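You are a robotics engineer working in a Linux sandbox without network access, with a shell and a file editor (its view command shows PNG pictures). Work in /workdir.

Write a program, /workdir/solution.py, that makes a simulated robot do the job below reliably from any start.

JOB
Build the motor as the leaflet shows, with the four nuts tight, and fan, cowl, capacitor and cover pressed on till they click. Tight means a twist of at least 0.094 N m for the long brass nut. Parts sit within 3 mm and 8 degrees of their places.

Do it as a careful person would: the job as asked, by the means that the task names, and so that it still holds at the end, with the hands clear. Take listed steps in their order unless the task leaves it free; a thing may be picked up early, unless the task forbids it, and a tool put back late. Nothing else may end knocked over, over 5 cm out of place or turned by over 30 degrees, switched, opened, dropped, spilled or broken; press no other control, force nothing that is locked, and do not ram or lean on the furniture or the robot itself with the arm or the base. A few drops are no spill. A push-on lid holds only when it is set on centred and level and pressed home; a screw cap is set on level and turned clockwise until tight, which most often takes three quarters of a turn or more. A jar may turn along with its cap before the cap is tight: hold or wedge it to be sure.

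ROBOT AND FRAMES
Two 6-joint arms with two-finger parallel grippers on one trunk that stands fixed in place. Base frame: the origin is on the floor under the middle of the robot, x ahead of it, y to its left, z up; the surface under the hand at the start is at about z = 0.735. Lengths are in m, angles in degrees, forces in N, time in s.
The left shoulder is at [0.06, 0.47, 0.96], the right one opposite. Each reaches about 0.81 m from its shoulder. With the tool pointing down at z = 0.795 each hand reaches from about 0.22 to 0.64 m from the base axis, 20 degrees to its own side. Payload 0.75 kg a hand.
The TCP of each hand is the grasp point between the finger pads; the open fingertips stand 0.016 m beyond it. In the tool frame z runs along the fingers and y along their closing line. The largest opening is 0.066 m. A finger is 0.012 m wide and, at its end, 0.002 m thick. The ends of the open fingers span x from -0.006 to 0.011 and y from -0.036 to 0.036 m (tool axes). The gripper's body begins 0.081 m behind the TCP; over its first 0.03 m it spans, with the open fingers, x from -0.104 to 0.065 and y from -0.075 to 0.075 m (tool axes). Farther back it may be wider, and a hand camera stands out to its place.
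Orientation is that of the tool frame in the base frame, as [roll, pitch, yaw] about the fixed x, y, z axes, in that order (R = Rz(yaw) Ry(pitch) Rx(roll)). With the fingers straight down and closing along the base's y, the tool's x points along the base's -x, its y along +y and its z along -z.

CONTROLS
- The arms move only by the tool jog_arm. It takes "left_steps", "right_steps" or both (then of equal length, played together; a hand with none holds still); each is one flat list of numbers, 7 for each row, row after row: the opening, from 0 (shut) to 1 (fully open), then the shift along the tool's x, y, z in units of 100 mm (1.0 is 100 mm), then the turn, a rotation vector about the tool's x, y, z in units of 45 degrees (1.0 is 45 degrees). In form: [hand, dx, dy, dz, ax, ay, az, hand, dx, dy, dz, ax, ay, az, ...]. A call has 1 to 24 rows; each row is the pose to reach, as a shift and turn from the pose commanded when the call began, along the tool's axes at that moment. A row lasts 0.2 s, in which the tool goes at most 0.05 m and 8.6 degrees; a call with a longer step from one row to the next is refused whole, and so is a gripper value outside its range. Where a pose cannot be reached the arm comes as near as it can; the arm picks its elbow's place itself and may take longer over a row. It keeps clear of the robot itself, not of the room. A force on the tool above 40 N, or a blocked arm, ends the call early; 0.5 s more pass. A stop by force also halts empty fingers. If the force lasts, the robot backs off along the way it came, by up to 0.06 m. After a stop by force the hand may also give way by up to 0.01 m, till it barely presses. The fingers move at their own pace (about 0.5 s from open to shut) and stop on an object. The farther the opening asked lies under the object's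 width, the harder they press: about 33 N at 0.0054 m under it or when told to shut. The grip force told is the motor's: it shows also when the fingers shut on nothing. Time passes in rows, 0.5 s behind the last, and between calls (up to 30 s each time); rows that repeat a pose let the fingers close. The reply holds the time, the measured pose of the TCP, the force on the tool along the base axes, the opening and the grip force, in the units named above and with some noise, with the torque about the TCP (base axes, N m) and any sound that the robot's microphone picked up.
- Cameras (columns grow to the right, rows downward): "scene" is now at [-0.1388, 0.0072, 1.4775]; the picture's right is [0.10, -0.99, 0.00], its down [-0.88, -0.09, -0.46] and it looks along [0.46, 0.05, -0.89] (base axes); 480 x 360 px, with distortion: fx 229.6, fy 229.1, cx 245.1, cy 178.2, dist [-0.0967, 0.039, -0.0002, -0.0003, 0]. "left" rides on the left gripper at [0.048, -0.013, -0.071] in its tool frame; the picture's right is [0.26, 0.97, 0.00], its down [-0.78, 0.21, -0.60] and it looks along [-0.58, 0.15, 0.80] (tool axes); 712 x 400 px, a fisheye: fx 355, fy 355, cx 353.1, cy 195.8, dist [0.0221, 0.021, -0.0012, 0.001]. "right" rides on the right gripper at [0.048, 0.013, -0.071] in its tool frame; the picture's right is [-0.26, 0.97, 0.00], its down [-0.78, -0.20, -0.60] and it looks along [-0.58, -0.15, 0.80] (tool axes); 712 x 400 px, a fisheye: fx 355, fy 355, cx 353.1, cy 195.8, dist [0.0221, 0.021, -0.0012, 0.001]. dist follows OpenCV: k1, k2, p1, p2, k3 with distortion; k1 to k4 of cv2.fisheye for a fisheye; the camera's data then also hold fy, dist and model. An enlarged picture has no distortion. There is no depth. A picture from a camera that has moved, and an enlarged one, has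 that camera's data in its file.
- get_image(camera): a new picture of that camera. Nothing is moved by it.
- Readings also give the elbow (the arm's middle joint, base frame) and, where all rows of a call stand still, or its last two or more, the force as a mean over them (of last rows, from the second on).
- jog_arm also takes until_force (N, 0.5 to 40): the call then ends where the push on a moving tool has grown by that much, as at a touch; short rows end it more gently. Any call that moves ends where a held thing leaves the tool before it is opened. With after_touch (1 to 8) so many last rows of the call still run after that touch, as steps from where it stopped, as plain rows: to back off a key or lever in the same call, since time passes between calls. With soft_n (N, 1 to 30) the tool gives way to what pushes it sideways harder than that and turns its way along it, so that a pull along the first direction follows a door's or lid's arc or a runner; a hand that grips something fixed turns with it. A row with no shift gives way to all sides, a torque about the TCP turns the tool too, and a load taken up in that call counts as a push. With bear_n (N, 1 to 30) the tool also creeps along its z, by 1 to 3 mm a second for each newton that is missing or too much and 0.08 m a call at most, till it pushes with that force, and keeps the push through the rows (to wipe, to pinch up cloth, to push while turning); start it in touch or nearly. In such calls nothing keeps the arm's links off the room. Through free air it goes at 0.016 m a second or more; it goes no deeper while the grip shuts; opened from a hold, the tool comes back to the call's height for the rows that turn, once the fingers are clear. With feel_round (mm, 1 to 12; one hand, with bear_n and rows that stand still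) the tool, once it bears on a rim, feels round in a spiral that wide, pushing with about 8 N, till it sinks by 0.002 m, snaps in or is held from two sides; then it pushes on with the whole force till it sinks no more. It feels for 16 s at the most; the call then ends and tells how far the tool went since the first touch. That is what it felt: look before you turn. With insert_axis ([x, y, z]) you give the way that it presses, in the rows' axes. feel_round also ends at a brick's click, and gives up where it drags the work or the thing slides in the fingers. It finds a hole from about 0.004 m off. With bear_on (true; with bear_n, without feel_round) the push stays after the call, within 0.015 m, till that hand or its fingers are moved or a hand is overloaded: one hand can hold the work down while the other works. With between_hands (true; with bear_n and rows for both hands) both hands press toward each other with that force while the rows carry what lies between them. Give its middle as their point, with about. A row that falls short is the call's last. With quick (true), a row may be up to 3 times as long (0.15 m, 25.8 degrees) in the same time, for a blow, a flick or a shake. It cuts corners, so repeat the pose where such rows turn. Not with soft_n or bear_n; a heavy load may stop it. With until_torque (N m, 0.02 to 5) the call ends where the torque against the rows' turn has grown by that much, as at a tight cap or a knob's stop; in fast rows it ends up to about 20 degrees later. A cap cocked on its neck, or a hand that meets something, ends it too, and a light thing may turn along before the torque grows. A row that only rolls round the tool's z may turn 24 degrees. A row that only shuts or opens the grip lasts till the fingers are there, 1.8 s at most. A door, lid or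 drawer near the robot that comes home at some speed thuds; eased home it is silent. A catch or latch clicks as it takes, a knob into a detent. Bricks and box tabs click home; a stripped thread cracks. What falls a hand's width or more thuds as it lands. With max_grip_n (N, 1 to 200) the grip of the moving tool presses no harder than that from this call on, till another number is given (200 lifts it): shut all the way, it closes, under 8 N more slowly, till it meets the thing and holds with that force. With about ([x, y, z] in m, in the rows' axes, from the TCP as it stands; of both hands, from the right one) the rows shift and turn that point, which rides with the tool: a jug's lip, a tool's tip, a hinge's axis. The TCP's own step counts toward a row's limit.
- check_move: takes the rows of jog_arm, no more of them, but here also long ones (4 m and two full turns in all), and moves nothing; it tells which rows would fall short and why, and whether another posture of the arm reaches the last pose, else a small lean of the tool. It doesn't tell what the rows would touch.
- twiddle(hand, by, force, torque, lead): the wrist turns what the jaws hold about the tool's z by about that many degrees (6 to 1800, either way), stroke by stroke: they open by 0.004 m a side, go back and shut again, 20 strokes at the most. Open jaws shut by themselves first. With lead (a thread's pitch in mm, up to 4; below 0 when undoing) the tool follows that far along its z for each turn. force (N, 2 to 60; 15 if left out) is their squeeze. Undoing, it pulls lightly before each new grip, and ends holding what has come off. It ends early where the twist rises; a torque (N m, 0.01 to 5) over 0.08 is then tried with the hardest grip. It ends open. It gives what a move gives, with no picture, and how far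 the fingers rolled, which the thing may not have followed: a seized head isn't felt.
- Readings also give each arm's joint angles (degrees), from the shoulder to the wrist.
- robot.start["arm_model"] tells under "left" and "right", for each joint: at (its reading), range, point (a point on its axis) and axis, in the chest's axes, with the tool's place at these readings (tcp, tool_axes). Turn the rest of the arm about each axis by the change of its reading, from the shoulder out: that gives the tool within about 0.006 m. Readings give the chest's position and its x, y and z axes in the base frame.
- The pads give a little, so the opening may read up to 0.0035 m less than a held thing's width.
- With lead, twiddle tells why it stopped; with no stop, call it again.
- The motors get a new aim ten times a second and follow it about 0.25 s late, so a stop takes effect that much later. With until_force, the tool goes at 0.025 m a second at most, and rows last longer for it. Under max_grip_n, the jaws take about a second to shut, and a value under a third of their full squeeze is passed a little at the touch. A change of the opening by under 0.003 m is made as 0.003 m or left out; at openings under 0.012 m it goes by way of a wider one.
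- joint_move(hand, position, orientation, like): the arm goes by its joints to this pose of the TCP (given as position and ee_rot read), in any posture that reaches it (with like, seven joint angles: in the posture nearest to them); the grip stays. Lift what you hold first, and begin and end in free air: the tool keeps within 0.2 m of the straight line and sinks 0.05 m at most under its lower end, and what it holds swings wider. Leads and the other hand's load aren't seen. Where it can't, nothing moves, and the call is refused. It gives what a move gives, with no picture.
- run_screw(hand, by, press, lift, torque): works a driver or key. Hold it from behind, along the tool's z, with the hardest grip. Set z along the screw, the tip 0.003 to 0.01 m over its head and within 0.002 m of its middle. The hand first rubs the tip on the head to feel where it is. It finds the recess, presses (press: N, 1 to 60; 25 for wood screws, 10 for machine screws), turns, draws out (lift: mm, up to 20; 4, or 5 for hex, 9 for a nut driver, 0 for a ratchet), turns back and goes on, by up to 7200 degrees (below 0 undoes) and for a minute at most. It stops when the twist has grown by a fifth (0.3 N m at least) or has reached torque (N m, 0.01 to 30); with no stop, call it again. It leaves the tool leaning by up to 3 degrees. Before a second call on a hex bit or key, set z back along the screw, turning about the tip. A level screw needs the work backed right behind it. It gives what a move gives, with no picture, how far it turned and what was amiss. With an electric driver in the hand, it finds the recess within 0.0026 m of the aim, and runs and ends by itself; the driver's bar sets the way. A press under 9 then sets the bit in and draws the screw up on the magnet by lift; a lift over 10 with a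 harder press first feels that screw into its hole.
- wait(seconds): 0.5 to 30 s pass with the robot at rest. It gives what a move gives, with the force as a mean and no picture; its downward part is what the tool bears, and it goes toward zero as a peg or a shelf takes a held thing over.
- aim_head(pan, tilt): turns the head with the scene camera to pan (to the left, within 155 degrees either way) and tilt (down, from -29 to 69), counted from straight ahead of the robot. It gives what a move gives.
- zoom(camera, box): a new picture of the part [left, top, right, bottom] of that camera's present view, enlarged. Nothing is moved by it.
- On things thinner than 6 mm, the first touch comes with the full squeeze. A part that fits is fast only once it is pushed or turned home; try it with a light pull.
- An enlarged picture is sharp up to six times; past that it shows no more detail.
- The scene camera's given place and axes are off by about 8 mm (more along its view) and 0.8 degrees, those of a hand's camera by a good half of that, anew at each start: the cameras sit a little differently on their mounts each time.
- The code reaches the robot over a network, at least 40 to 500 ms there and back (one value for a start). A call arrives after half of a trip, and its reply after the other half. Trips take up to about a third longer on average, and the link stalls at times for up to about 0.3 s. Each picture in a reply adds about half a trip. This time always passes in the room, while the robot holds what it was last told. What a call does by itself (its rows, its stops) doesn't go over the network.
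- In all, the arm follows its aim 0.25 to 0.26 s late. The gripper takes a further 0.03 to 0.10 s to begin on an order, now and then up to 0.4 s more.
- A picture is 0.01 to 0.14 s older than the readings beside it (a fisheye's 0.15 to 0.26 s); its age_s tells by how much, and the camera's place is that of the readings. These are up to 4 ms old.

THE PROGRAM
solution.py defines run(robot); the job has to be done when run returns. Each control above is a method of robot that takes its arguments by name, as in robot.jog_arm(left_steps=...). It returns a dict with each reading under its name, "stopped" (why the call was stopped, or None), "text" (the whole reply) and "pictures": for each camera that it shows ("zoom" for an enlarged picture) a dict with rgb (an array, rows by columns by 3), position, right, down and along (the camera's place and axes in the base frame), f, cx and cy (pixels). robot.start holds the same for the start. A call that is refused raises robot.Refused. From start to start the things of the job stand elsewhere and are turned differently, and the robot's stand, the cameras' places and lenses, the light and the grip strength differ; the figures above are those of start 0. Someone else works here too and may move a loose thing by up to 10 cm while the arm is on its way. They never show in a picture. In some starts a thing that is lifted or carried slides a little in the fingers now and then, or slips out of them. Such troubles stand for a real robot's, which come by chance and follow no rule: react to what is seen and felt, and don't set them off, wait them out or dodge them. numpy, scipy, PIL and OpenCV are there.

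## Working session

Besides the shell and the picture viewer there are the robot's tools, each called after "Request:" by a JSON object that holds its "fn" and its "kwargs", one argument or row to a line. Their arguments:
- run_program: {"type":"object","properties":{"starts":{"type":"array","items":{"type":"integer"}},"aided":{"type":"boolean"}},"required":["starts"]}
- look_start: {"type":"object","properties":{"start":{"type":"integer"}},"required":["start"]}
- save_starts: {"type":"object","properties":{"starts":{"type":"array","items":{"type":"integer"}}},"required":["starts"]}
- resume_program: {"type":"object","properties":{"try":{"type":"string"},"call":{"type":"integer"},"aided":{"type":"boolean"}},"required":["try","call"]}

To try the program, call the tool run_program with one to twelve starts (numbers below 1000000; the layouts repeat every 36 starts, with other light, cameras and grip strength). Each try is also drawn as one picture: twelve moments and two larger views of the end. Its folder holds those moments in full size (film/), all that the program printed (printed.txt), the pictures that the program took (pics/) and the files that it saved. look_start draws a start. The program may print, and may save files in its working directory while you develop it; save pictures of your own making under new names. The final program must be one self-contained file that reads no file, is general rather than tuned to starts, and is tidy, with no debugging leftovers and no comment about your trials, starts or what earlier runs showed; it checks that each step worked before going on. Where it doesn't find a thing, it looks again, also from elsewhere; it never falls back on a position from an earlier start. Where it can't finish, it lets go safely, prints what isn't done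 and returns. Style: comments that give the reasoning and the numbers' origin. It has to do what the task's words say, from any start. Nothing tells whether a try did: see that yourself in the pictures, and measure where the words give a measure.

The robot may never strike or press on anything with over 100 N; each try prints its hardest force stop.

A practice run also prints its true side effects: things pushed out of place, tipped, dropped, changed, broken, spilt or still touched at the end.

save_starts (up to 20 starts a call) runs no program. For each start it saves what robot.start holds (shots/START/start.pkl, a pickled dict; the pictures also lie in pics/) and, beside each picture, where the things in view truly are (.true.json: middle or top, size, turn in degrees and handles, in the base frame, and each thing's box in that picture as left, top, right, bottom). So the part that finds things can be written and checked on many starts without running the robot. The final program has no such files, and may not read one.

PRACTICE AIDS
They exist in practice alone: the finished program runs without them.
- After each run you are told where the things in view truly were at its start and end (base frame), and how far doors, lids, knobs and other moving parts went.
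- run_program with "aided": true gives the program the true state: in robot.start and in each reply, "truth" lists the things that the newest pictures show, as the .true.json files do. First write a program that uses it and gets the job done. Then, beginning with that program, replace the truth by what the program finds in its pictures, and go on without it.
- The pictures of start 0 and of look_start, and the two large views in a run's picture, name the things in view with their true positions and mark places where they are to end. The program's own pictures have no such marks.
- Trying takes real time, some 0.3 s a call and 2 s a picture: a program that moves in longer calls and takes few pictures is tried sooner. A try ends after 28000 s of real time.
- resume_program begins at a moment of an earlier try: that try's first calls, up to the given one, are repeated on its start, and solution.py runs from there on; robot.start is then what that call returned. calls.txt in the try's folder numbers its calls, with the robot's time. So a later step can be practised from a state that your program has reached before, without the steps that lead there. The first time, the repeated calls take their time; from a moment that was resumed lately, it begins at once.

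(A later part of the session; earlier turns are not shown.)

```bash
cd /workdir; cat src/m3_shapes.py src/m4_arm.py
```

```text
def fingers(width):
    """Both fingers in the tool frame, `width` (m) apart. Only the three sharp outlines of each are edges."""
    shape, h = Shape(), width / MM / 2
    for s in (1, -1):
        shape.line((8.5, s * h, 16), (-1.25, s * h, 16), 10)
        shape.line((-1.25, s * h, 16), (-15.7, s * (h + 3.95), -24), 20)
        shape.line((8.5, s * (h + 2.1), 16), (14.5, s * (h + 15.2), -14), 20)
    return shape


def finger_solids(width):
    shape, h = Shape(), width / 2
    for s in (1, -1):
        # Each face as a normal and a point on it: inner, outer, the two flanks, tip, root.
        faces = [((0, -s, -0.099), (0, s * h, 16 * MM)), ((0, s, 0.437), (0, s * (h + 2.1 * MM), 16 * MM)),
                 ((1, 0, 0.2), (8.5 * MM, 0, 16 * MM)), ((-1, 0, 0.361), (-1.25 * MM, 0, 16 * MM)),
                 ((0, 0, 1), (0, 0, 16 * MM)), ((0, 0, -1), (0, 0, -60 * MM))]
        shape.hulls.append(np.array([[*unit(n), unit(n) @ p] for n, p in faces]))
    return shape


ROD, ROD_TOP, FLANGE_TOP, SEAT_TOP = 28.0, 131.9, 41.65, 51.2
CUP, CUP_TOP, BOX, BOX_TOP = (0, 72.0), 27.85, (0, -69.85), 34.0


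def motor_base():
    shape = Shape().rounded_block(50, 95, 0, 8.1, 2.25, count=20).tube(0, 28, 0, 34)
    shape.loop(rectangle(36.85, 36.85, FLANGE_TOP), 14).loop(rectangle(36.85, 36.85, 34), 10)
    shape.prism(rectangle(36.85, 36.85, 0), 34, FLANGE_TOP)
    for x, y, _ in rectangle(ROD, ROD, 0):
        shape.wall(2.9, FLANGE_TOP + 2, ROD_TOP - 2, (x, y), 14).ring(2, ROD_TOP, (x, y), 10)
        shape.tube(0, 2.9, FLANGE_TOP, ROD_TOP - 1, (x, y))
    for x, y, _ in rectangle(40.05, 84.6, 0):  # bolt heads
        shape.ring(3.75, 11.05, (x, y), 10)
    shape.ring(25.4, 46.75).ring(23.6, 46.75).tube(23.6, 25.4, FLANGE_TOP, 46.75)  # spigot
    shape.ring(16.3, SEAT_TOP).ring(13.1, SEAT_TOP).tube(13.1, 16.3, FLANGE_TOP, SEAT_TOP).ring(6.5, 41.75, count=20)
    shape.ring(15.85, CUP_TOP, CUP, 24).ring(13.8, CUP_TOP, CUP, 24).wall(15.85, 8.1, CUP_TOP, CUP, 5)
    shape.tube(13.8, 15.85, 8.1, CUP_TOP, CUP)
    shape.loop(rectangle(23.6, 17.55, BOX_TOP - 1.4, BOX), 10, 1.4)
    return shape.prism(rectangle(25, 18.95, 0, BOX), 8.1, BOX_TOP - 1.4)


BASE = motor_base()


def hexagon(z):
    return [(7.45 * np.cos(a), 7.45 * np.sin(a), z) for a in np.radians(np.arange(0, 360, 60))]


def nut_shape():
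    shape = Shape().prism(hexagon(0), 0, 18)
    for z in (0, 18):
        shape.loop(hexagon(z), 5).ring(3.35, z, count=18)
    for a, b in zip(hexagon(0), hexagon(18)):
        shape.line(a, b, 7)
    return shape


def rotor_shape():
    shape = Shape().ring(3.75, 127, count=20).ring(5, 125.8, count=20).wall(5, 88, 125, count=20).wall(5, 2, 32, count=12)
    shape.ring(6.9, 85.6, count=20).ring(8.4, 82, count=20).ring(14.25, 81.8).ring(14.4, 38.7).wall(15.4, 44, 77, count=16)
    return shape.tube(0, 5, 1, 125.8).tube(0, 14.25, 38.7, 81.8).tube(0, 15.4, 43.3, 77.3)


def shield_shape():
    shape = Shape().ring(5.9, 24, count=24).ring(25.6, 24).ring(26.6, 23.1).ring(29.9, 16).ring(29.9, 10.3)
    shape.wall(26.6, 16, 23, count=3).tube(5.9, 26.6, 5, 23.1).tube(5.9, 29.9, 10.3, 16).tube(5.9, 16.3, 0, 24)
    for x, y, _ in rectangle(ROD, ROD, 0):
        shape.ring(8, 16, (x, y), 20).ring(3.55, 16, (x, y), 14).ring(8, 10.3, (x, y), 20).tube(3.55, 8, 10.3, 16, (x, y))
    return shape


def fan_shape():
    shape = Shape().ring(25, 1.5, count=60).ring(9, 13.1, count=30).ring(8.05, 14.1, count=30).tube(0, 25, 0, 1.5).tube(0, 9, 0, 13.1)
    for R in (rot_z(blade * 40 * DEG) for blade in range(9)):
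        for side in (0.9, -0.9):
            shape.line(R @ [10, side, 12.4], R @ [24.8, side, 12.4], 5)
        shape.line(R @ [24.8, 0, 2], R @ [24.8, 0, 12.4], 3).prism(np.array(rectangle(7.9, 0.9, 0, (16.9, 0))) @ R.T, 0, 12.4)
    return shape


def cowl_shape():
    shape = Shape().ring(30, 0, count=60).wall(30, 0, 33, count=14).tube(27, 30, 0, 33).tube(0, 30, 31, 33)
    for r in (30, 27, 23.3, 21, 17.8, 15.5, 12.3, 10.1, 6.9):  # the grille
        shape.ring(r, 32.95, count=int(1.5 * r))
    return shape


class Kind:
    """A kind of part, its frame at the middle of its foot.

    `fold`: its symmetry about z (0 if round). `grip`: the height at which the pads touch it. `holds`: the ways
    to take it, each as the hand's heading (degrees, None for any), the width between the pads and how far ahead
    of the axis they touch. `squeeze`: the grip force. `weight`: in N, where it matters.
    """

    def __init__(self, name, shape, radius, height, grip, holds, fold=0, squeeze=200, weight=0.0):
        self.name, self.shape, self.fold, self.squeeze, self.weight = name, shape, fold, squeeze, weight
        self.radius, self.height, self.grip, self.holds = radius * MM, height * MM, grip * MM, holds
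        self.middle = np.array([0, 0, self.height / 2])
        self.hull = np.vstack([shape.outline(eye)[0] for eye in ((1, 0, 0), (0, 1, 0))])


SPRING = Kind("wave spring", Shape().ring(12.9, 2, count=60).ring(8.5, 2).ring(12.9, 0, count=60).tube(8.5, 12.9, 0, 2),
              13, 2, 1, [(None, 25.8, 0)], squeeze=12)
BEARING = Kind("bearing", Shape().ring(12.75, 8, count=50).ring(11.05, 8, count=50).ring(7.07, 8).ring(5.85, 8, count=30)
               .ring(5.15, 7.25, count=30).ring(12.9, 0.6, count=50).wall(12.9, 1, 7.5, count=5).tube(5.15, 12.9, 0.6, 7.9),
               13, 8, 6.5, [(None, 25.8, 0)], squeeze=20)
STATOR = Kind("stator", Shape().ring(30, 72, count=70).ring(28, 72).ring(27, 71, count=60).ring(30, 0, count=70).ring(17.2, 56)
              .wall(30, 0, 72, count=24).tube(27, 30, 0, 71).tube(17.2, 27, 14, 56), 30, 72, 66, [(None, 60, 0)], weight=4.3)
ROTOR = Kind("rotor", rotor_shape(), 15.5, 127, 116, [(None, 10, 0)], weight=2.2)
SHIELD = Kind("top end shield", shield_shape(), 47.6, 24, 21.5, [(None, 53.2, 0)], fold=4)
WASHER = Kind("washer", Shape().ring(7.35, 2).ring(3.55, 2, count=30).ring(7.5, 0.2).tube(3.55, 7.4, 0.2, 2),
              7.5, 2, 1, [(None, 15, 0)], squeeze=12)
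NUT = Kind("nut", nut_shape(), 7.5, 18, 13, [(0, 12.9, 0)], fold=6)
SLINGER = Kind("slinger ring", Shape().ring(10, 5, count=50).ring(5.9, 5, count=30).ring(5.05, 4.3, count=30).ring(10, 0.1, count=50)
               .wall(10, 0, 5, count=3).tube(5.05, 10, 0.1, 5), 10, 5, 4, [(None, 20, 0)], squeeze=12)
# Of nine blades none are opposite; two that are 160 degrees apart face each other along a chord.
FAN = Kind("fan", fan_shape(), 25, 14, 9, [(10, 49.2, 4.3), (-170, 49.2, -4.3)], fold=9, squeeze=20)
COWL = Kind("cowl", cowl_shape(), 30, 33, 28, [(None, 60, 0)], squeeze=20)
CAPACITOR = Kind("capacitor", Shape().ring(10.95, 52.3).ring(12.5, 50.9).ring(12.5, 40).ring(12.5, 30.1).ring(12.5, 1.5)
                 .wall(12.5, 2, 50, count=20).tube(0, 12.5, 1.5, 50.9), 12.5, 52.3, 43, [(None, 25, 0)], squeeze=20)
COVER = Kind("cover", Shape().rounded_block(24.9, 18.9, 6.4, 16.4, 1.2, count=14).loop(rectangle(21.3, 15.3, 0.3), 8)
             .prism(rectangle(21.3, 15.3, 0), 0.3, 6.4), 31, 16.4, 13, [(0, 37.8, 0), (90, 49.8, 0)], fold=2, squeeze=20)


class Part:
    def __init__(self, kind, T):
        self.kind, self.pose, self.fitted = kind, T, False

    @property
    def middle(self):
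        return apply(self.pose, self.kind.middle)


# The kit's tray, 12 mm thick, with its holders at fixed places about the motor (mm).
TRAY, TABLE = ((-180, -450), (155, 450)), -12 * MM
NESTS = [(SPRING, (-125, 160, 8)), (BEARING, (-125, 220, 6)), (BEARING, (-125, 280, 6)), (SLINGER, (85, 280, 6))]
NESTS += [(WASHER, (-130, -150 - 48 * k, 8)) for k in range(4)]
ROTOR_STAND = (-26, 277)


def fixtures():
    shape = Shape().tube(5.4, 19, 0, 34.6, ROTOR_STAND)
    for kind, (x, y, z) in NESTS:
        if kind in (SPRING, WASHER):
            shape.prism(rectangle(kind.radius / MM + 6, 0.42 * kind.radius / MM, 0, (x, y)), 0, z)
        else:
            shape.tube(0, 6, 0, z, (x, y))
    for y in (435, -435):  # handles
        shape.prism(rectangle(72, 10, 0, (-10, y)), 0, 40)
    return shape


FIXTURES = fixtures()
# ---------------------------------------------------------------- the arms
# All poses from here on are in the bench frame: origin on the motor's axis at the tray's top, axes
# along the motor base's edges.

class Trouble(Exception):
    """A step did not go as planned."""


class Link:
    """The robot, with its latest readings."""

    def __init__(self, robot):
        self.robot, self.readings = robot, robot.start

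    def call(self, control, **arguments):
        try:
            reply = getattr(self.robot, control)(**arguments)
        except self.robot.Refused as refusal:
            raise Trouble(f"{control} was refused: {refusal}") from refusal
        if "left_position" in reply:
            self.readings = reply
        return reply

    def picture(self, camera, box=None):
        if box is None:
            return self.call("get_image", camera=camera)["pictures"][camera]
        return self.call("zoom", camera=camera, box=[int(round(x)) for x in box])["pictures"]["zoom"]


class Geometry:
    """Where a hand truly is for given joint readings.

    The readings are off by a constant for each joint; besides, the arm's foot and the fingers sit a
    little beside their nominal places. These 18 numbers are fitted to views of the motor base.
    """

    SPREAD = np.r_[[3 * DEG] * 6, [15 * MM] * 3, 0.6 * DEG, 0.6 * DEG, 2 * DEG, [1 * MM] * 3, [0.4 * DEG] * 3]

    def __init__(self, side, stand):
        self.side, self.stand, self.fixes = side, stand, []
        self._set(np.zeros(18))

    def _set(self, numbers):
        self.numbers, shoulder = numbers, pose(SHOULDER[self.side])
        self.foot = self.stand @ nudged(shoulder, numbers[6:12]) @ inverse(shoulder)
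        self.tip = nudged(np.eye(4), numbers[12:])

    def tool(self, q):
        return self.foot @ forward(self.side, q + self.numbers[:6]) @ self.tip

    def joints(self, T):
        q = joints_for(self.side, inverse(self.foot) @ T @ inverse(self.tip))
        return None if q is None else q - self.numbers[:6]

    def add_fix(self, q, T):
        """Refit with one more observation: the tool was at T when the joints read q."""
        self.fixes.append((q, T))
        weight = np.ones(len(self.fixes))

        def misses(numbers):
            self._set(numbers)
            # A fix is good to about 0.2 mm and 0.06 degrees.
            return np.array([difference(self.tool(a), b) for a, b in self.fixes]) / np.repeat([0.2 * MM, 0.06 * DEG], 3)

        numbers = self.numbers
        for round_ in range(4):
            now = misses(numbers)
            if round_ > 1 and len(self.fixes) > 3:
                weight = 1 / (1 + (now ** 2).mean(1) / 4)
            J = np.stack([(misses(numbers + d) - now) / 1e-6 for d in 1e-6 * np.eye(18)], -1) * weight[:, None, None]
            J, now = J.reshape(-1, 18), (now * weight[:, None]).ravel()
            numbers = numbers - np.linalg.solve(J.T @ J + np.diag(self.SPREAD ** -2), J.T @ now + numbers / self.SPREAD ** 2)
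        self._set(numbers)


class Arm:
    """One arm, moved in terms of its joints, because that is where its friction acts."""

    # A joint stays put until its command is this far ahead (half the dead band, measured by reversing it).
    PLAY = np.array([0.26, 0.72, 0.42, 0.08, 0.09, 0.22]) * DEG
    STIFFNESS = np.array([43, 140, 170, 60, 70, 10])  # N m per radian
    JAWS = 0.066

    def __init__(self, link, side, stand):
        self.link, self.side, self.geometry = link, side, Geometry(side, stand)
        self.aim, self.way, self.opening = self.q, np.zeros(6), 1.0
        self.lens = View(link.robot.start["pictures"][side])
        self.given_eye = inverse(self.read) @ self.lens.given
        self.eye = self.given_eye  # the camera's true pose in the tool frame
        self.load, self.held = None, None  # the part in the fingers, and its pose in the tool frame

    def reading(self, name):
        return self.link.readings[f"{self.side}_{name}"]

    @property
    def read(self):
        return pose(self.reading("position"), Rotation.from_euler("xyz", self.reading("ee_rot"), degrees=True).as_matrix())

    @property
    def q(self):
        return joints_for(self.side, self.read)

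    @property
    def tool(self):
        return self.geometry.tool(self.q)

    @property
    def width(self):
        return self.reading("gripper_width")

    def sag(self, q, weight=None):
        """The middle of each joint's dead band: how far gravity pulls it from its command (fitted to readings)."""
        weight = (self.load.kind.weight if self.load else 0) if weight is None else weight
        upper, fore = np.sin(q[1] + CRANK), np.sin(q[1] + q[2])
        J, R = jacobian(self.side, q), forward(self.side, q)[:3, :3]
        hand, housing = (-np.cross(J[3:].T, R[:, k])[:, 2] for k in (2, 0))
        own = (np.array([0, 0.97 * upper + 0.52 * fore, 0.62 * fore, 0, 0, 0])
               + hand * [0, 0.07, 0.13, 0.31, 0.35, 0] + housing * [0, 0, 0, -0.12, 0, 0.53])
        return own * DEG - weight * J[2] / self.STIFFNESS

    def send(self, aims, **options):
        """Command the joints through `aims`, one row each; returns why the move was stopped, if it was."""
        path = [self.aim]
        for aim in aims:
            step = difference(forward(self.side, aim), forward(self.side, path[-1]))
            parts = 1 + int(max(np.linalg.norm(step[:3]) / 0.046, np.linalg.norm(step[3:]) / (8.2 * DEG)))
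            path += list(np.linspace(path[-1], aim, parts + 1)[1:])
        for first in range(1, len(path), 24):
            back = inverse(forward(self.side, path[first - 1]))
            steps = [difference(back @ forward(self.side, aim), np.eye(4)) for aim in path[first:first + 24]]
            rows = [float(x) for step in steps for x in (self.opening, *step[:3] / 0.1, *step[3:] / (45 * DEG))]
            reply = self.link.call("jog_arm", **{self.side + "_steps": rows}, **options)
            self.aim = path[first + len(steps) - 1]
            if reply["stopped"]:
                self.aim, self.way = self.q, np.zeros(6)
                return reply["stopped"]
        return None

    def aims_for(self, path):
        """Commands that lead each joint by its play in the direction that it is to go."""
        aims, before = [], self.q
        for q in path:
            self.way = np.where(np.abs(q - before) > 0.015 * DEG, np.sign(q - before), self.way)
            aims.append(q - self.sag(q) + self.PLAY * self.way)
            before = q
        return aims

    def follow(self, path, hold=0, **options):
        """Move through free air along a list of joint angles."""
        aims = self.aims_for(path)
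        stopped = self.send(aims + aims[-1:] * hold, **options)
        if stopped:
            raise Trouble(f"the {self.side} arm was stopped: {stopped}")

    def swing(self, q, hold=0):
        """Go to joint angles `q`, slowly at both ends, so that the arm neither flings its load nor overshoots."""
        start = self.q
        poses = [forward(self.side, a) for a in np.linspace(start, q, 6)]
        steps = np.array([difference(a, b) for a, b in zip(poses[1:], poses)])
        rows = 2 + int(1.3 * max(np.linalg.norm(steps[:, :3], axis=1).sum() / 0.046,
                                 np.linalg.norm(steps[:, 3:], axis=1).sum() / (8.2 * DEG)))
        self.follow([start + (q - start) * share for share in eased(rows)], hold)

    def line(self, T, step):
        """Joint angles along the straight line to T, about `step` metres apart."""
        start = self.tool
        way = difference(T, start)
        rows = 1 + int(max(np.linalg.norm(way[:3]) / step, np.linalg.norm(way[3:]) / (5 * DEG)))
        path = [self.geometry.joints(blend(start, T, share)) for share in eased(rows)]
        if any(q is None for q in path):
            raise Trouble(f"out of the {self.side} arm's reach")
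        return path

    def glide(self, T, step=15 * MM, hold=0):
        self.follow(self.line(T, step), hold)

    def joint_step(self, by):
        """The change of the joint angles that shifts the tool by `by` without turning it."""
        q = self.q
        tool = self.geometry.tool(q)
        J = np.column_stack([difference(self.geometry.tool(q + d), tool) / 1e-5 for d in 1e-5 * np.eye(6)])
        step = np.linalg.solve(J, np.r_[by, 0, 0, 0])
        return step + np.linalg.solve(J, difference(shifted(tool, by), self.geometry.tool(q + step)))

    def nudge(self, by, pace=3 * MM):
        """Shift the command by `by`, leaving the joints' leads as they are."""
        rows = 1 + int(np.linalg.norm(by) / pace)
        step = self.joint_step(by)
        stopped = self.send([self.aim + step * (k + 1) / rows for k in range(rows)] + [self.aim + step])
        if stopped:
            raise Trouble(f"the {self.side} arm was stopped: {stopped}")

    def close_in(self, T, point, way=UP, within=0.6 * MM):
        """Bring `point` (tool frame) to where it is with the tool at T, coming from the direction `way`.

        A joint that turns back first crosses its dead band, so fine corrections fail from rest. Here the hand
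        comes on a slant that keeps every joint, the waist too, going one way, and is corrected as it goes.
        """
        target = apply(T, point)
        aside = np.cross(UP, unit((target - apply(self.geometry.foot, SHOULDER[self.side])) * [1, 1, 0]))
        slant = way + 0.2 * aside * (1 if (apply(self.tool, point) - target) @ aside > 0 else -1)
        for attempt in range(3):
            self.follow(self.line(shifted(T, 24 * MM * slant), 15 * MM))
            self.follow(self.line(shifted(T, 16 * MM * slant), 3 * MM), hold=1)
            misses = []  # DEV
            for left in np.array([11, 7, 4, 2, 0]) * MM:
                self.nudge(target + left * slant - apply(self.tool, point))
                miss = apply(self.tool, point) - target - left * slant
                misses.append([miss @ aside, miss @ np.cross(aside, way), miss @ way])  # DEV
            self.link.robot.note("close_in", misses=np.array(misses), q=self.q, side=self.side)  # DEV
            if np.linalg.norm(np.cross(miss, way)) < within * (1 + attempt / 2):
                break

    def set_jaws(self, width, **options):
        self.opening = float(np.clip(width / self.JAWS, 0, 1))
        return self.send([self.aim], **options)

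    def look(self, at=None, size=0.05):
        """A picture from the hand camera: all of it, or an enlarged square of `size` metres about a point."""
        box = None
        if at is not None:
            lens, (height, width) = self.lens, self.lens.rgb.shape[:2]
            lens.camera = self.tool @ self.eye
            half = float(np.clip(size * lens.pixels_per_metre(at) / 2, width / 12, height / 2 - 1))
            middle = np.clip(lens.project(at)[0], half, [width - half, height - half])
            box = [*(middle - half), *(middle + half)]
        view = View(self.link.picture(self.side, box))
        view.q = joints_for(self.side, view.given @ inverse(self.given_eye))
        view.tool = self.geometry.tool(view.q)
        view.camera = view.tool @ self.eye
        view.blockers = [(finger_solids(self.width), view.tool)]
        return view

    def find_fingers(self):
        """Measure how the camera sits on the hand, from the fingers' outlines at two openings."""
        self.link.call("wait", seconds=0.5)
        items = []
        for width in (self.JAWS, 0.6 * self.JAWS):
            self.set_jaws(width)
            self.link.call("wait", seconds=0.5)
            view = View(self.link.picture(self.side, [180, 40, 530, 390]))
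            view.camera = self.given_eye = inverse(self.read) @ view.given
            items.append((view, fingers(self.width)))
        self.set_jaws(self.JAWS)
        for view, _ in items:
            view.camera = self.given_eye
        guesses = [pose(self.given_eye[:3, 2] * depth * MM) for depth in range(-12, 13, 2)]
        T, _ = seek(*items[0], guesses, 12 * MM, 0.5 * MM, level=False)
        T, agree = fit(items, T, np.repeat([10 * MM, 0.4 * DEG], 3), np.array([2, 1.5, 1, 0.6, 0.4, 0.4]) * MM, np.eye(4))
        self.eye = inverse(T) @ self.given_eye
        return agree


def eased(rows):
    """Shares of a way for each of so many rows: a slow start and a slow end."""
    t = np.arange(1, rows + 1) / rows
    return t - 0.3 * np.sin(2 * np.pi * t) / (2 * np.pi) - 0.25 * np.sin(4 * np.pi * t) / (4 * np.pi)
```

```bash
cd /workdir; cat src/m5_plan.py src/m6_bench.py
```

```text
# ---------------------------------------------------------------- room for the hand

FINGERTIP = np.array([3.6, 0, 16]) * MM  # midway between the fingers' ends, in the tool frame
PAD = np.array([3.6, 0, 13.5]) * MM  # where the pads are to touch a part
# Joint ranges with a margin; the elbow and the wrist's pitch are kept off their straight, singular positions.
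LIMITS = np.array([[-170, -95, 24, -165, 12, -165], [170, 67, 160, 165, 112, 165]]) * DEG


def within_limits(q):
    return q is not None and bool(((q >= LIMITS[0]) & (q <= LIMITS[1])).all())


def box_points(low, high, spacing):
    axes = [np.linspace(a, b, 2 + int((b - a) / spacing)) for a, b in zip(low, high)]
    grid = np.stack(np.meshgrid(*axes, indexing="ij"), -1).reshape(-1, 3)
    return grid[((grid == low) | (grid == high)).any(1)] * MM


def finger_points():
    """Points on the finger at +y when shut: a wedge that grows toward the hand."""
    points = []
    for back in np.r_[0:20:2.5, 20:98:4]:
        grown = min(back, 68)
        x0, x1, y0, y1 = -1.25 - 0.361 * grown, 8.5 + 0.2 * grown, 0.099 * grown, 2.1 + 0.437 * grown
        xs, ys = np.linspace(x0, x1, 3 + int((x1 - x0) / 4)), np.linspace(y0, y1, 2 + int((y1 - y0) / 4))
        points += [(x, y, 16 - back) for x in xs for y in ys if x in (x0, x1) or y in (y0, y1)]
    return np.array(points) * MM


FINGER_POINTS = finger_points()
# Rail, camera and the housing opposite it, as the robot's description bounds them.
BODY_POINTS = np.vstack([box_points((-28, -75, -111), (28, 75, -81), 6), box_points((28, -23, -105), (65, 23, -68), 6),
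                         box_points((-104, -24, -135), (-28, 24, -84), 10), box_points((-35, -35, -230), (35, 35, -111), 18)])


def hand_points(width):
    finger = FINGER_POINTS + [0, width / 2, 0]
    return np.vstack([finger, finger * [1, -1, 1], BODY_POINTS])


def floor_under(points):
    on_tray = ((points[..., :2] > (np.array(TRAY[0]) - 3) * MM) & (points[..., :2] < (np.array(TRAY[1]) + 3) * MM)).all(-1)
    return np.where(on_tray, 0, TABLE)


class Bench:
    """What stands where."""

    def __init__(self, stand):
        self.parts = []
        # The robot's own platform overhangs the near edge (the robot keeps 15 mm off it); the leaflet stands behind.
        walls = Shape().prism(rectangle(300, 900, 0, (-107, 0)), 770, 848)
        self.fixed = [(BASE, np.eye(4)), (FIXTURES, np.eye(4)), (walls, stand),
                      (Shape().prism(rectangle(50, 500, 0, (285, 0)), -20, 400), np.eye(4))]

    def solids(self, but=()):
        return [(BASE, np.eye(4))] + [(p.kind.shape, p.pose) for p in self.parts if p not in but]

    def room(self, points, but=(), floor=True):
        """The least distance from points to anything on the bench; 30 mm stands for any more."""
        gap = min(30 * MM, (points[:, 2] - floor_under(points)).min() if floor else np.inf)
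        low = points[points[:, 2] < 0.2]
        for shape, T in self.fixed:
            gap = min(gap, shape.distance(apply(inverse(T), low), gap).min(initial=gap))
        for part in self.parts:
            if part not in but:
                near = low[np.linalg.norm(low - part.middle, axis=1) < np.hypot(part.kind.radius, part.kind.height / 2) + gap]
                if len(near):
                    gap = min(gap, part.kind.shape.distance(apply(inverse(part.pose), near), gap).min())
        return gap


# ---------------------------------------------------------------- choosing grasps

def azimuth(arm, point):
    way = point - apply(arm.geometry.foot, SHOULDER[arm.side])
    return np.arctan2(way[1], way[0])


def rest_joints(side):
    """The hand drawn back to its own side, above everything and out of the head camera's way."""
    return joints_for(side, pose(SHOULDER[side] + [0.28, 0, 0.10], tool_axes(0, 0)))


class Grasp:
    """The tool's pose in a part's frame, with the pads' distance when shut on it and when open."""

    def __init__(self, kind, heading, lean, width, ahead=0.0):
        R = tool_axes(heading, lean)
        # A leaning finger touches with its lower corner, so that little of it reaches below the grip.
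        self.pad = PAD + [2.2 * MM * min(1, lean / (25 * DEG)), 0, 0]
        self.tool = pose(rot_z(heading) @ [ahead * MM, 0, kind.grip] - R @ self.pad, R)
        self.heading, self.lean, self.width = heading, lean, width * MM
        self.wide = min(Arm.JAWS, self.width + 12 * MM)
        self.loose = min(Arm.JAWS, self.width + 5 * MM)


def grasps(kind, lean):
    for heading, width, ahead in kind.holds:
        for turn in np.arange(0, 360, 7.5 if heading is None else 360 / kind.fold):
            yield Grasp(kind, ((heading or 0) + turn) * DEG, lean, width, ahead)


def backed(T, by):
    return shifted(T, -by * T[:3, 2])


def strain(arm, poses):
    """How awkward the postures for these tool poses are; infinite if one cannot be reached."""
    worst = 0.0
    for T in poses:
        q = arm.geometry.joints(T)
        if not within_limits(q):
            return np.inf
        # A nearly straight elbow or wrist, or a much rolled forearm, makes the hand follow its command badly.
        worst = max(worst, max(0, 42 * DEG - q[2]) / (9 * DEG) + max(0, 30 * DEG - q[4]) / (12 * DEG)
                    + (q[3] / (70 * DEG)) ** 2 + (q[5] / (160 * DEG)) ** 2)
    return worst


def crowding(gap, enough=7 * MM, least=1.5 * MM):
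    return np.inf if gap < least else 6 * max(0, 1 - gap / enough) ** 2


LOOK_FROM = 45 * MM  # how far the open hand stands back from a part to look at it


def pick_crowding(bench, part, grasp):
    T, hand = part.pose @ grasp.tool, hand_points(grasp.wide)
    at_grasp = apply(T, hand)
    if (at_grasp[:, 2] - floor_under(at_grasp)).min() < 1.5 * MM:
        return np.inf
    if part.kind.shape.distance(apply(grasp.tool, hand)).min() < 1.5 * MM:
        return np.inf
    return max(crowding(bench.room(apply(X, hand), [part], floor=False), 10 * MM, 2.5 * MM)
               for X in (T, backed(T, LOOK_FROM / 2), backed(T, LOOK_FROM), shifted(T, 20 * MM * UP)))


def place_crowding(bench, part, grasp, T, rise):
    hand = hand_points(grasp.loose)
    gap = 30 * MM
    for height in np.linspace(0, rise, 2 + int(rise / (20 * MM))):
        gap = min(gap, bench.room(apply(shifted(T, height * UP), hand), [part], floor=False))
        if gap < 1 * MM:
            break
    return crowding(gap, 5 * MM, 1 * MM)


class Goal:
    """A place for a part, with the heights (mm) of its foot: clear of everything, first able to touch, where it is
    let go, and home. `fold` is the symmetry of the fit, as for a Kind."""

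    def __init__(self, at, clear, entry, release, home, fold=0):
        self.pose, self.rise, self.fold = pose(np.array([*at, release]) * MM), (clear - release) * MM, fold
        self.entry, self.home = entry * MM, home * MM

    def turned(self, grasp):
        """The poses that are as good as each other for the part."""
        yaws = np.arange(0, 360, 360 / self.fold) * DEG if self.fold else np.arange(0, 360, 7.5) * DEG - grasp.heading
        return [self.pose @ pose(R=rot_z(yaw)) for yaw in yaws]


class Plan:
    def __init__(self, cost, arm, grasp, pose_at_goal):
        self.cost, self.arm, self.grasp, self.target = cost, arm, grasp, pose_at_goal


def best_plan(bench, arms, part, goal, leans=np.arange(0, 61, 5) * DEG):
    """The arm, grasp and turn with which a part is best taken and brought to a goal, or None."""
    options, known = [], {}

    def remembered(key, work):
        if key not in known:
            known[key] = work()
        return known[key]

    for arm, lean in itertools.product(arms, leans):
        for grasp in grasps(part.kind, lean):
            T = part.pose @ grasp.tool
            taking = strain(arm, (T, backed(T, LOOK_FROM), shifted(T, 20 * MM * UP))) + (lean / (30 * DEG)) ** 2
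            for target in goal.turned(grasp) if taking < np.inf else ():
                there = target @ grasp.tool
                key = (arm.side, *np.round(there[:3].ravel(), 4))
                cost = taking + 2 * remembered(key, lambda: strain(arm, (there, shifted(there, goal.rise * UP))))
                if cost < np.inf:
                    options.append((cost, arm, grasp, target, key))
    best = None
    for cost, arm, grasp, target, key in sorted(options, key=lambda option: option[0]):
        if best and cost >= best.cost:
            break
        cost += remembered(key[1:], lambda: place_crowding(bench, part, grasp, target @ grasp.tool, goal.rise))
        if cost < (best.cost if best else np.inf):
            cost += remembered(grasp, lambda: pick_crowding(bench, part, grasp))
            if cost < (best.cost if best else np.inf):
                best = Plan(cost, arm, grasp, target)
    return best


# ---------------------------------------------------------------- ways through the air

def drawn_in(arm, T):
    """Joint angles for T, or for the nearest pose toward the shoulder that can be reached."""
    toward = rot_z(azimuth(arm, T[:3, 3])) @ [1, 0, 0]
    for back in np.arange(0, 200, 10) * MM:
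        q = arm.geometry.joints(shifted(T, -back * toward))
        if q is not None and q[2] > LIMITS[0, 2]:
            return q
    return None


def route(bench, arm, goal, points, but=()):
    """Joint angles to swing through, so that `points` (tool frame) get to `goal` well clear of everything."""
    start, tool = arm.q, arm.geometry.tool
    ends = [apply(tool(q), points) for q in (start, goal)]
    ends_room = [bench.room(P, but) for P in ends]

    def spare(a, b):
        moved = np.linalg.norm(apply(tool(a), points) - apply(tool(b), points), axis=1).max()
        least = np.inf
        for q in np.linspace(a, b, 3 + int(moved / (12 * MM)))[1:-1]:
            P = apply(tool(q), points)
            # In a fast swing the hand strays by 15 mm; near the ends it is slow, and may be as near as the ends are.
            needed = min(15 * MM, *(room - 1 * MM + 0.15 * np.linalg.norm(P - end, axis=1).max() for room, end in zip(ends_room, ends)))
            least = min(least, bench.room(P, but) - needed)
            if least < -10 * MM:
                break
        return least

    def raised(q, lowest, height):
        return drawn_in(arm, shifted(tool(q), (height - lowest) * UP)) if height > lowest + 10 * MM else None

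    lows = [P[:, 2].min() for P in ends]
    best = (-np.inf, None)
    for height in (0, 60 * MM, 110 * MM, 160 * MM, 200 * MM):
        vias = [raised(q, low, height) for q, low in zip((start, goal), lows)]
        path = [start] + [q for q in vias if q is not None] + [goal]
        room = min(spare(a, b) for a, b in zip(path, path[1:]))
        if room >= 0:
            return path[1:]
        best = max(best, (room, path[1:]), key=lambda option: option[0])
    if best[0] < -6 * MM:
        raise Trouble(f"no clear way for the {arm.side} hand")
    return best[1]


# ---------------------------------------------------------------- places to look from

def arm_points(arm, q=None):
    """A thinned-out cloud of an arm's hand and forearm."""
    q = arm.q if q is None else q
    tool = arm.geometry.tool(q)
    wrist = apply(tool, [0, 0, -WRIST_TO_TCP])
    back = -rot_z(q[0]) @ rot_y(q[1] + q[2]) @ UP * FOREARM
    return np.vstack([apply(tool, hand_points(arm.JAWS)[::12]), wrist + np.linspace(0, 1, 12)[:, None] * back])


def apart(A, B):
    return np.sqrt(((A[:, None] - B) ** 2).sum(-1).min())


def viewpoint(bench, arm, part, blockers=(), keep_off=None, beside=None):
    """Joint angles from which the hand camera sees a part well, or None.

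    `keep_off`: points to stay away from. `beside`: another eye, from whose line of sight this one is to differ.
    """
    middle, options, hand = part.middle, [], hand_points(arm.JAWS)[::2]
    toward, size = azimuth(arm, middle), np.hypot(part.kind.radius, part.kind.height / 2)
    blockers = [(shape, inverse(T)) for shape, T in [*bench.solids([part]), *blockers]]
    for turn, steep, far in itertools.product(np.arange(-75, 76, 15) * DEG, np.arange(20, 71, 10) * DEG, (0.15, 0.19, 0.24)):
        sight = rot_z(toward + turn) @ [np.sin(steep), 0, -np.cos(steep)]
        eye = middle - sight * (far + size)
        postures = []
        for off_axis in np.array([18, 30, 42]) * DEG:  # the camera sees between the fingers from 5 to 60 degrees
            R = tool_axes(toward + turn, steep - off_axis)
            T = pose(eye - R @ arm.eye[:3, 3], R)
            postures.append((strain(arm, [T]), off_axis, T))
        cost, _, T = min(postures, key=lambda posture: posture[:2])
        if cost < np.inf:
            cost = 0.4 * cost + 8 * far + np.abs(arm.geometry.joints(T) - arm.q).max() / 4
            if beside is not None:
                cost += 4 * (sight @ unit(middle - beside)) ** 2
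            options.append((cost, T, eye))
    best = (np.inf, None)
    for cost, T, eye in sorted(options, key=lambda option: option[0]):
        if cost >= best[0]:
            break
        local = apply(inverse(part.pose), eye)
        P = part.kind.shape.outline(local)[0]
        P = apply(part.pose, P[~part.kind.shape.hides(P, local, 0.1 * MM)])
        hidden = np.any([shape.hides(apply(back, P), apply(back, eye), -0.5 * MM) for shape, back in blockers], axis=0)
        cost += 6 * hidden.mean()
        if cost < best[0] and bench.room(apply(T, hand)) > 20 * MM:
            q = arm.geometry.joints(T)
            if keep_off is None or apart(arm_points(arm, q), keep_off) > 55 * MM:
                best = (cost, q)
    return best[1]
# ---------------------------------------------------------------- setting up

def fix_on_base(arm, view, shape=BASE, doubt=0.0):
    """Improve the arm's geometry from a view of the motor base, which may lie `doubt` metres beside where it should."""
    T = np.eye(4)
    if doubt:
        sight = unit(-view.camera[:3, 3])
        guesses = [pose(sight * depth * doubt, rot(sight * roll * doubt))
                   for depth in (-0.3, 0, 0.3) for roll in np.linspace(-4, 4, 3 + 2 * int(doubt / (10 * MM)))]
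        T, _ = seek(view, shape, guesses, doubt, 2 * MM, level=False)
    reaches = np.array([6, 5, 4, 3, 2, 1.5, 1, 0.7, 0.5] if doubt else [2, 1.5, 1, 0.7, 0.5]) * MM
    T, agree = fit([(view, shape)], T, np.repeat([30 * MM, 5 * DEG], 3), reaches)
    if agree > 0.68:
        arm.geometry.add_fix(view.q, inverse(T) @ view.tool)
    return T, agree


def calibrate(arm):
    """Look at the motor base from postures that differ in every joint."""
    toward = azimuth(arm, np.zeros(3))
    doubts = [35 * MM, 20 * MM, 15 * MM, 10 * MM]
    for turn, lean, sight in ((0, 15, 38), (0, 38, 52), (-45, 25, 42), (45, 25, 42), (20, 0, 45), (-20, 8, 22),
                              (30, 40, 52), (-30, 40, 52), (0, 0, 30)):
        fixes = len(arm.geometry.fixes)
        if fixes == 6:
            return
        R = tool_axes(toward + turn * DEG, lean * DEG)
        # The fingertips stay 45 mm above the rods; the camera sees the flange at `sight` degrees from straight down.
        tip = (ROD_TOP + 45) * MM * UP
        eye = tip + R @ (arm.eye[:3, 3] - FINGERTIP)
        back = rot_z(toward + turn * DEG) @ [-(eye[2] - FLANGE_TOP * MM) * np.tan(sight * DEG), 0, 0]
        T = pose(tip - R @ FINGERTIP + back - eye * [1, 1, 0], R)
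        options = [arm.geometry.joints(shifted(T, rot_z(toward) @ [-nearer * MM, 0, 0])) for nearer in range(0, 90, 10)]
        options = [q for q in options if within_limits(q)]
        if options:
            arm.swing(options[0], hold=2)
            view = arm.look(np.array([0, 0, 50 * MM]), 0.25)
            X, agree = fix_on_base(arm, view, doubt=doubts[min(fixes, 3)])
            print("cal", arm.side, turn, lean, round(agree, 2), d6(difference(X, np.eye(4))))  # DEV
    if len(arm.geometry.fixes) < 4:
        raise Trouble(f"the {arm.side} hand's camera does not make out the motor base")
```

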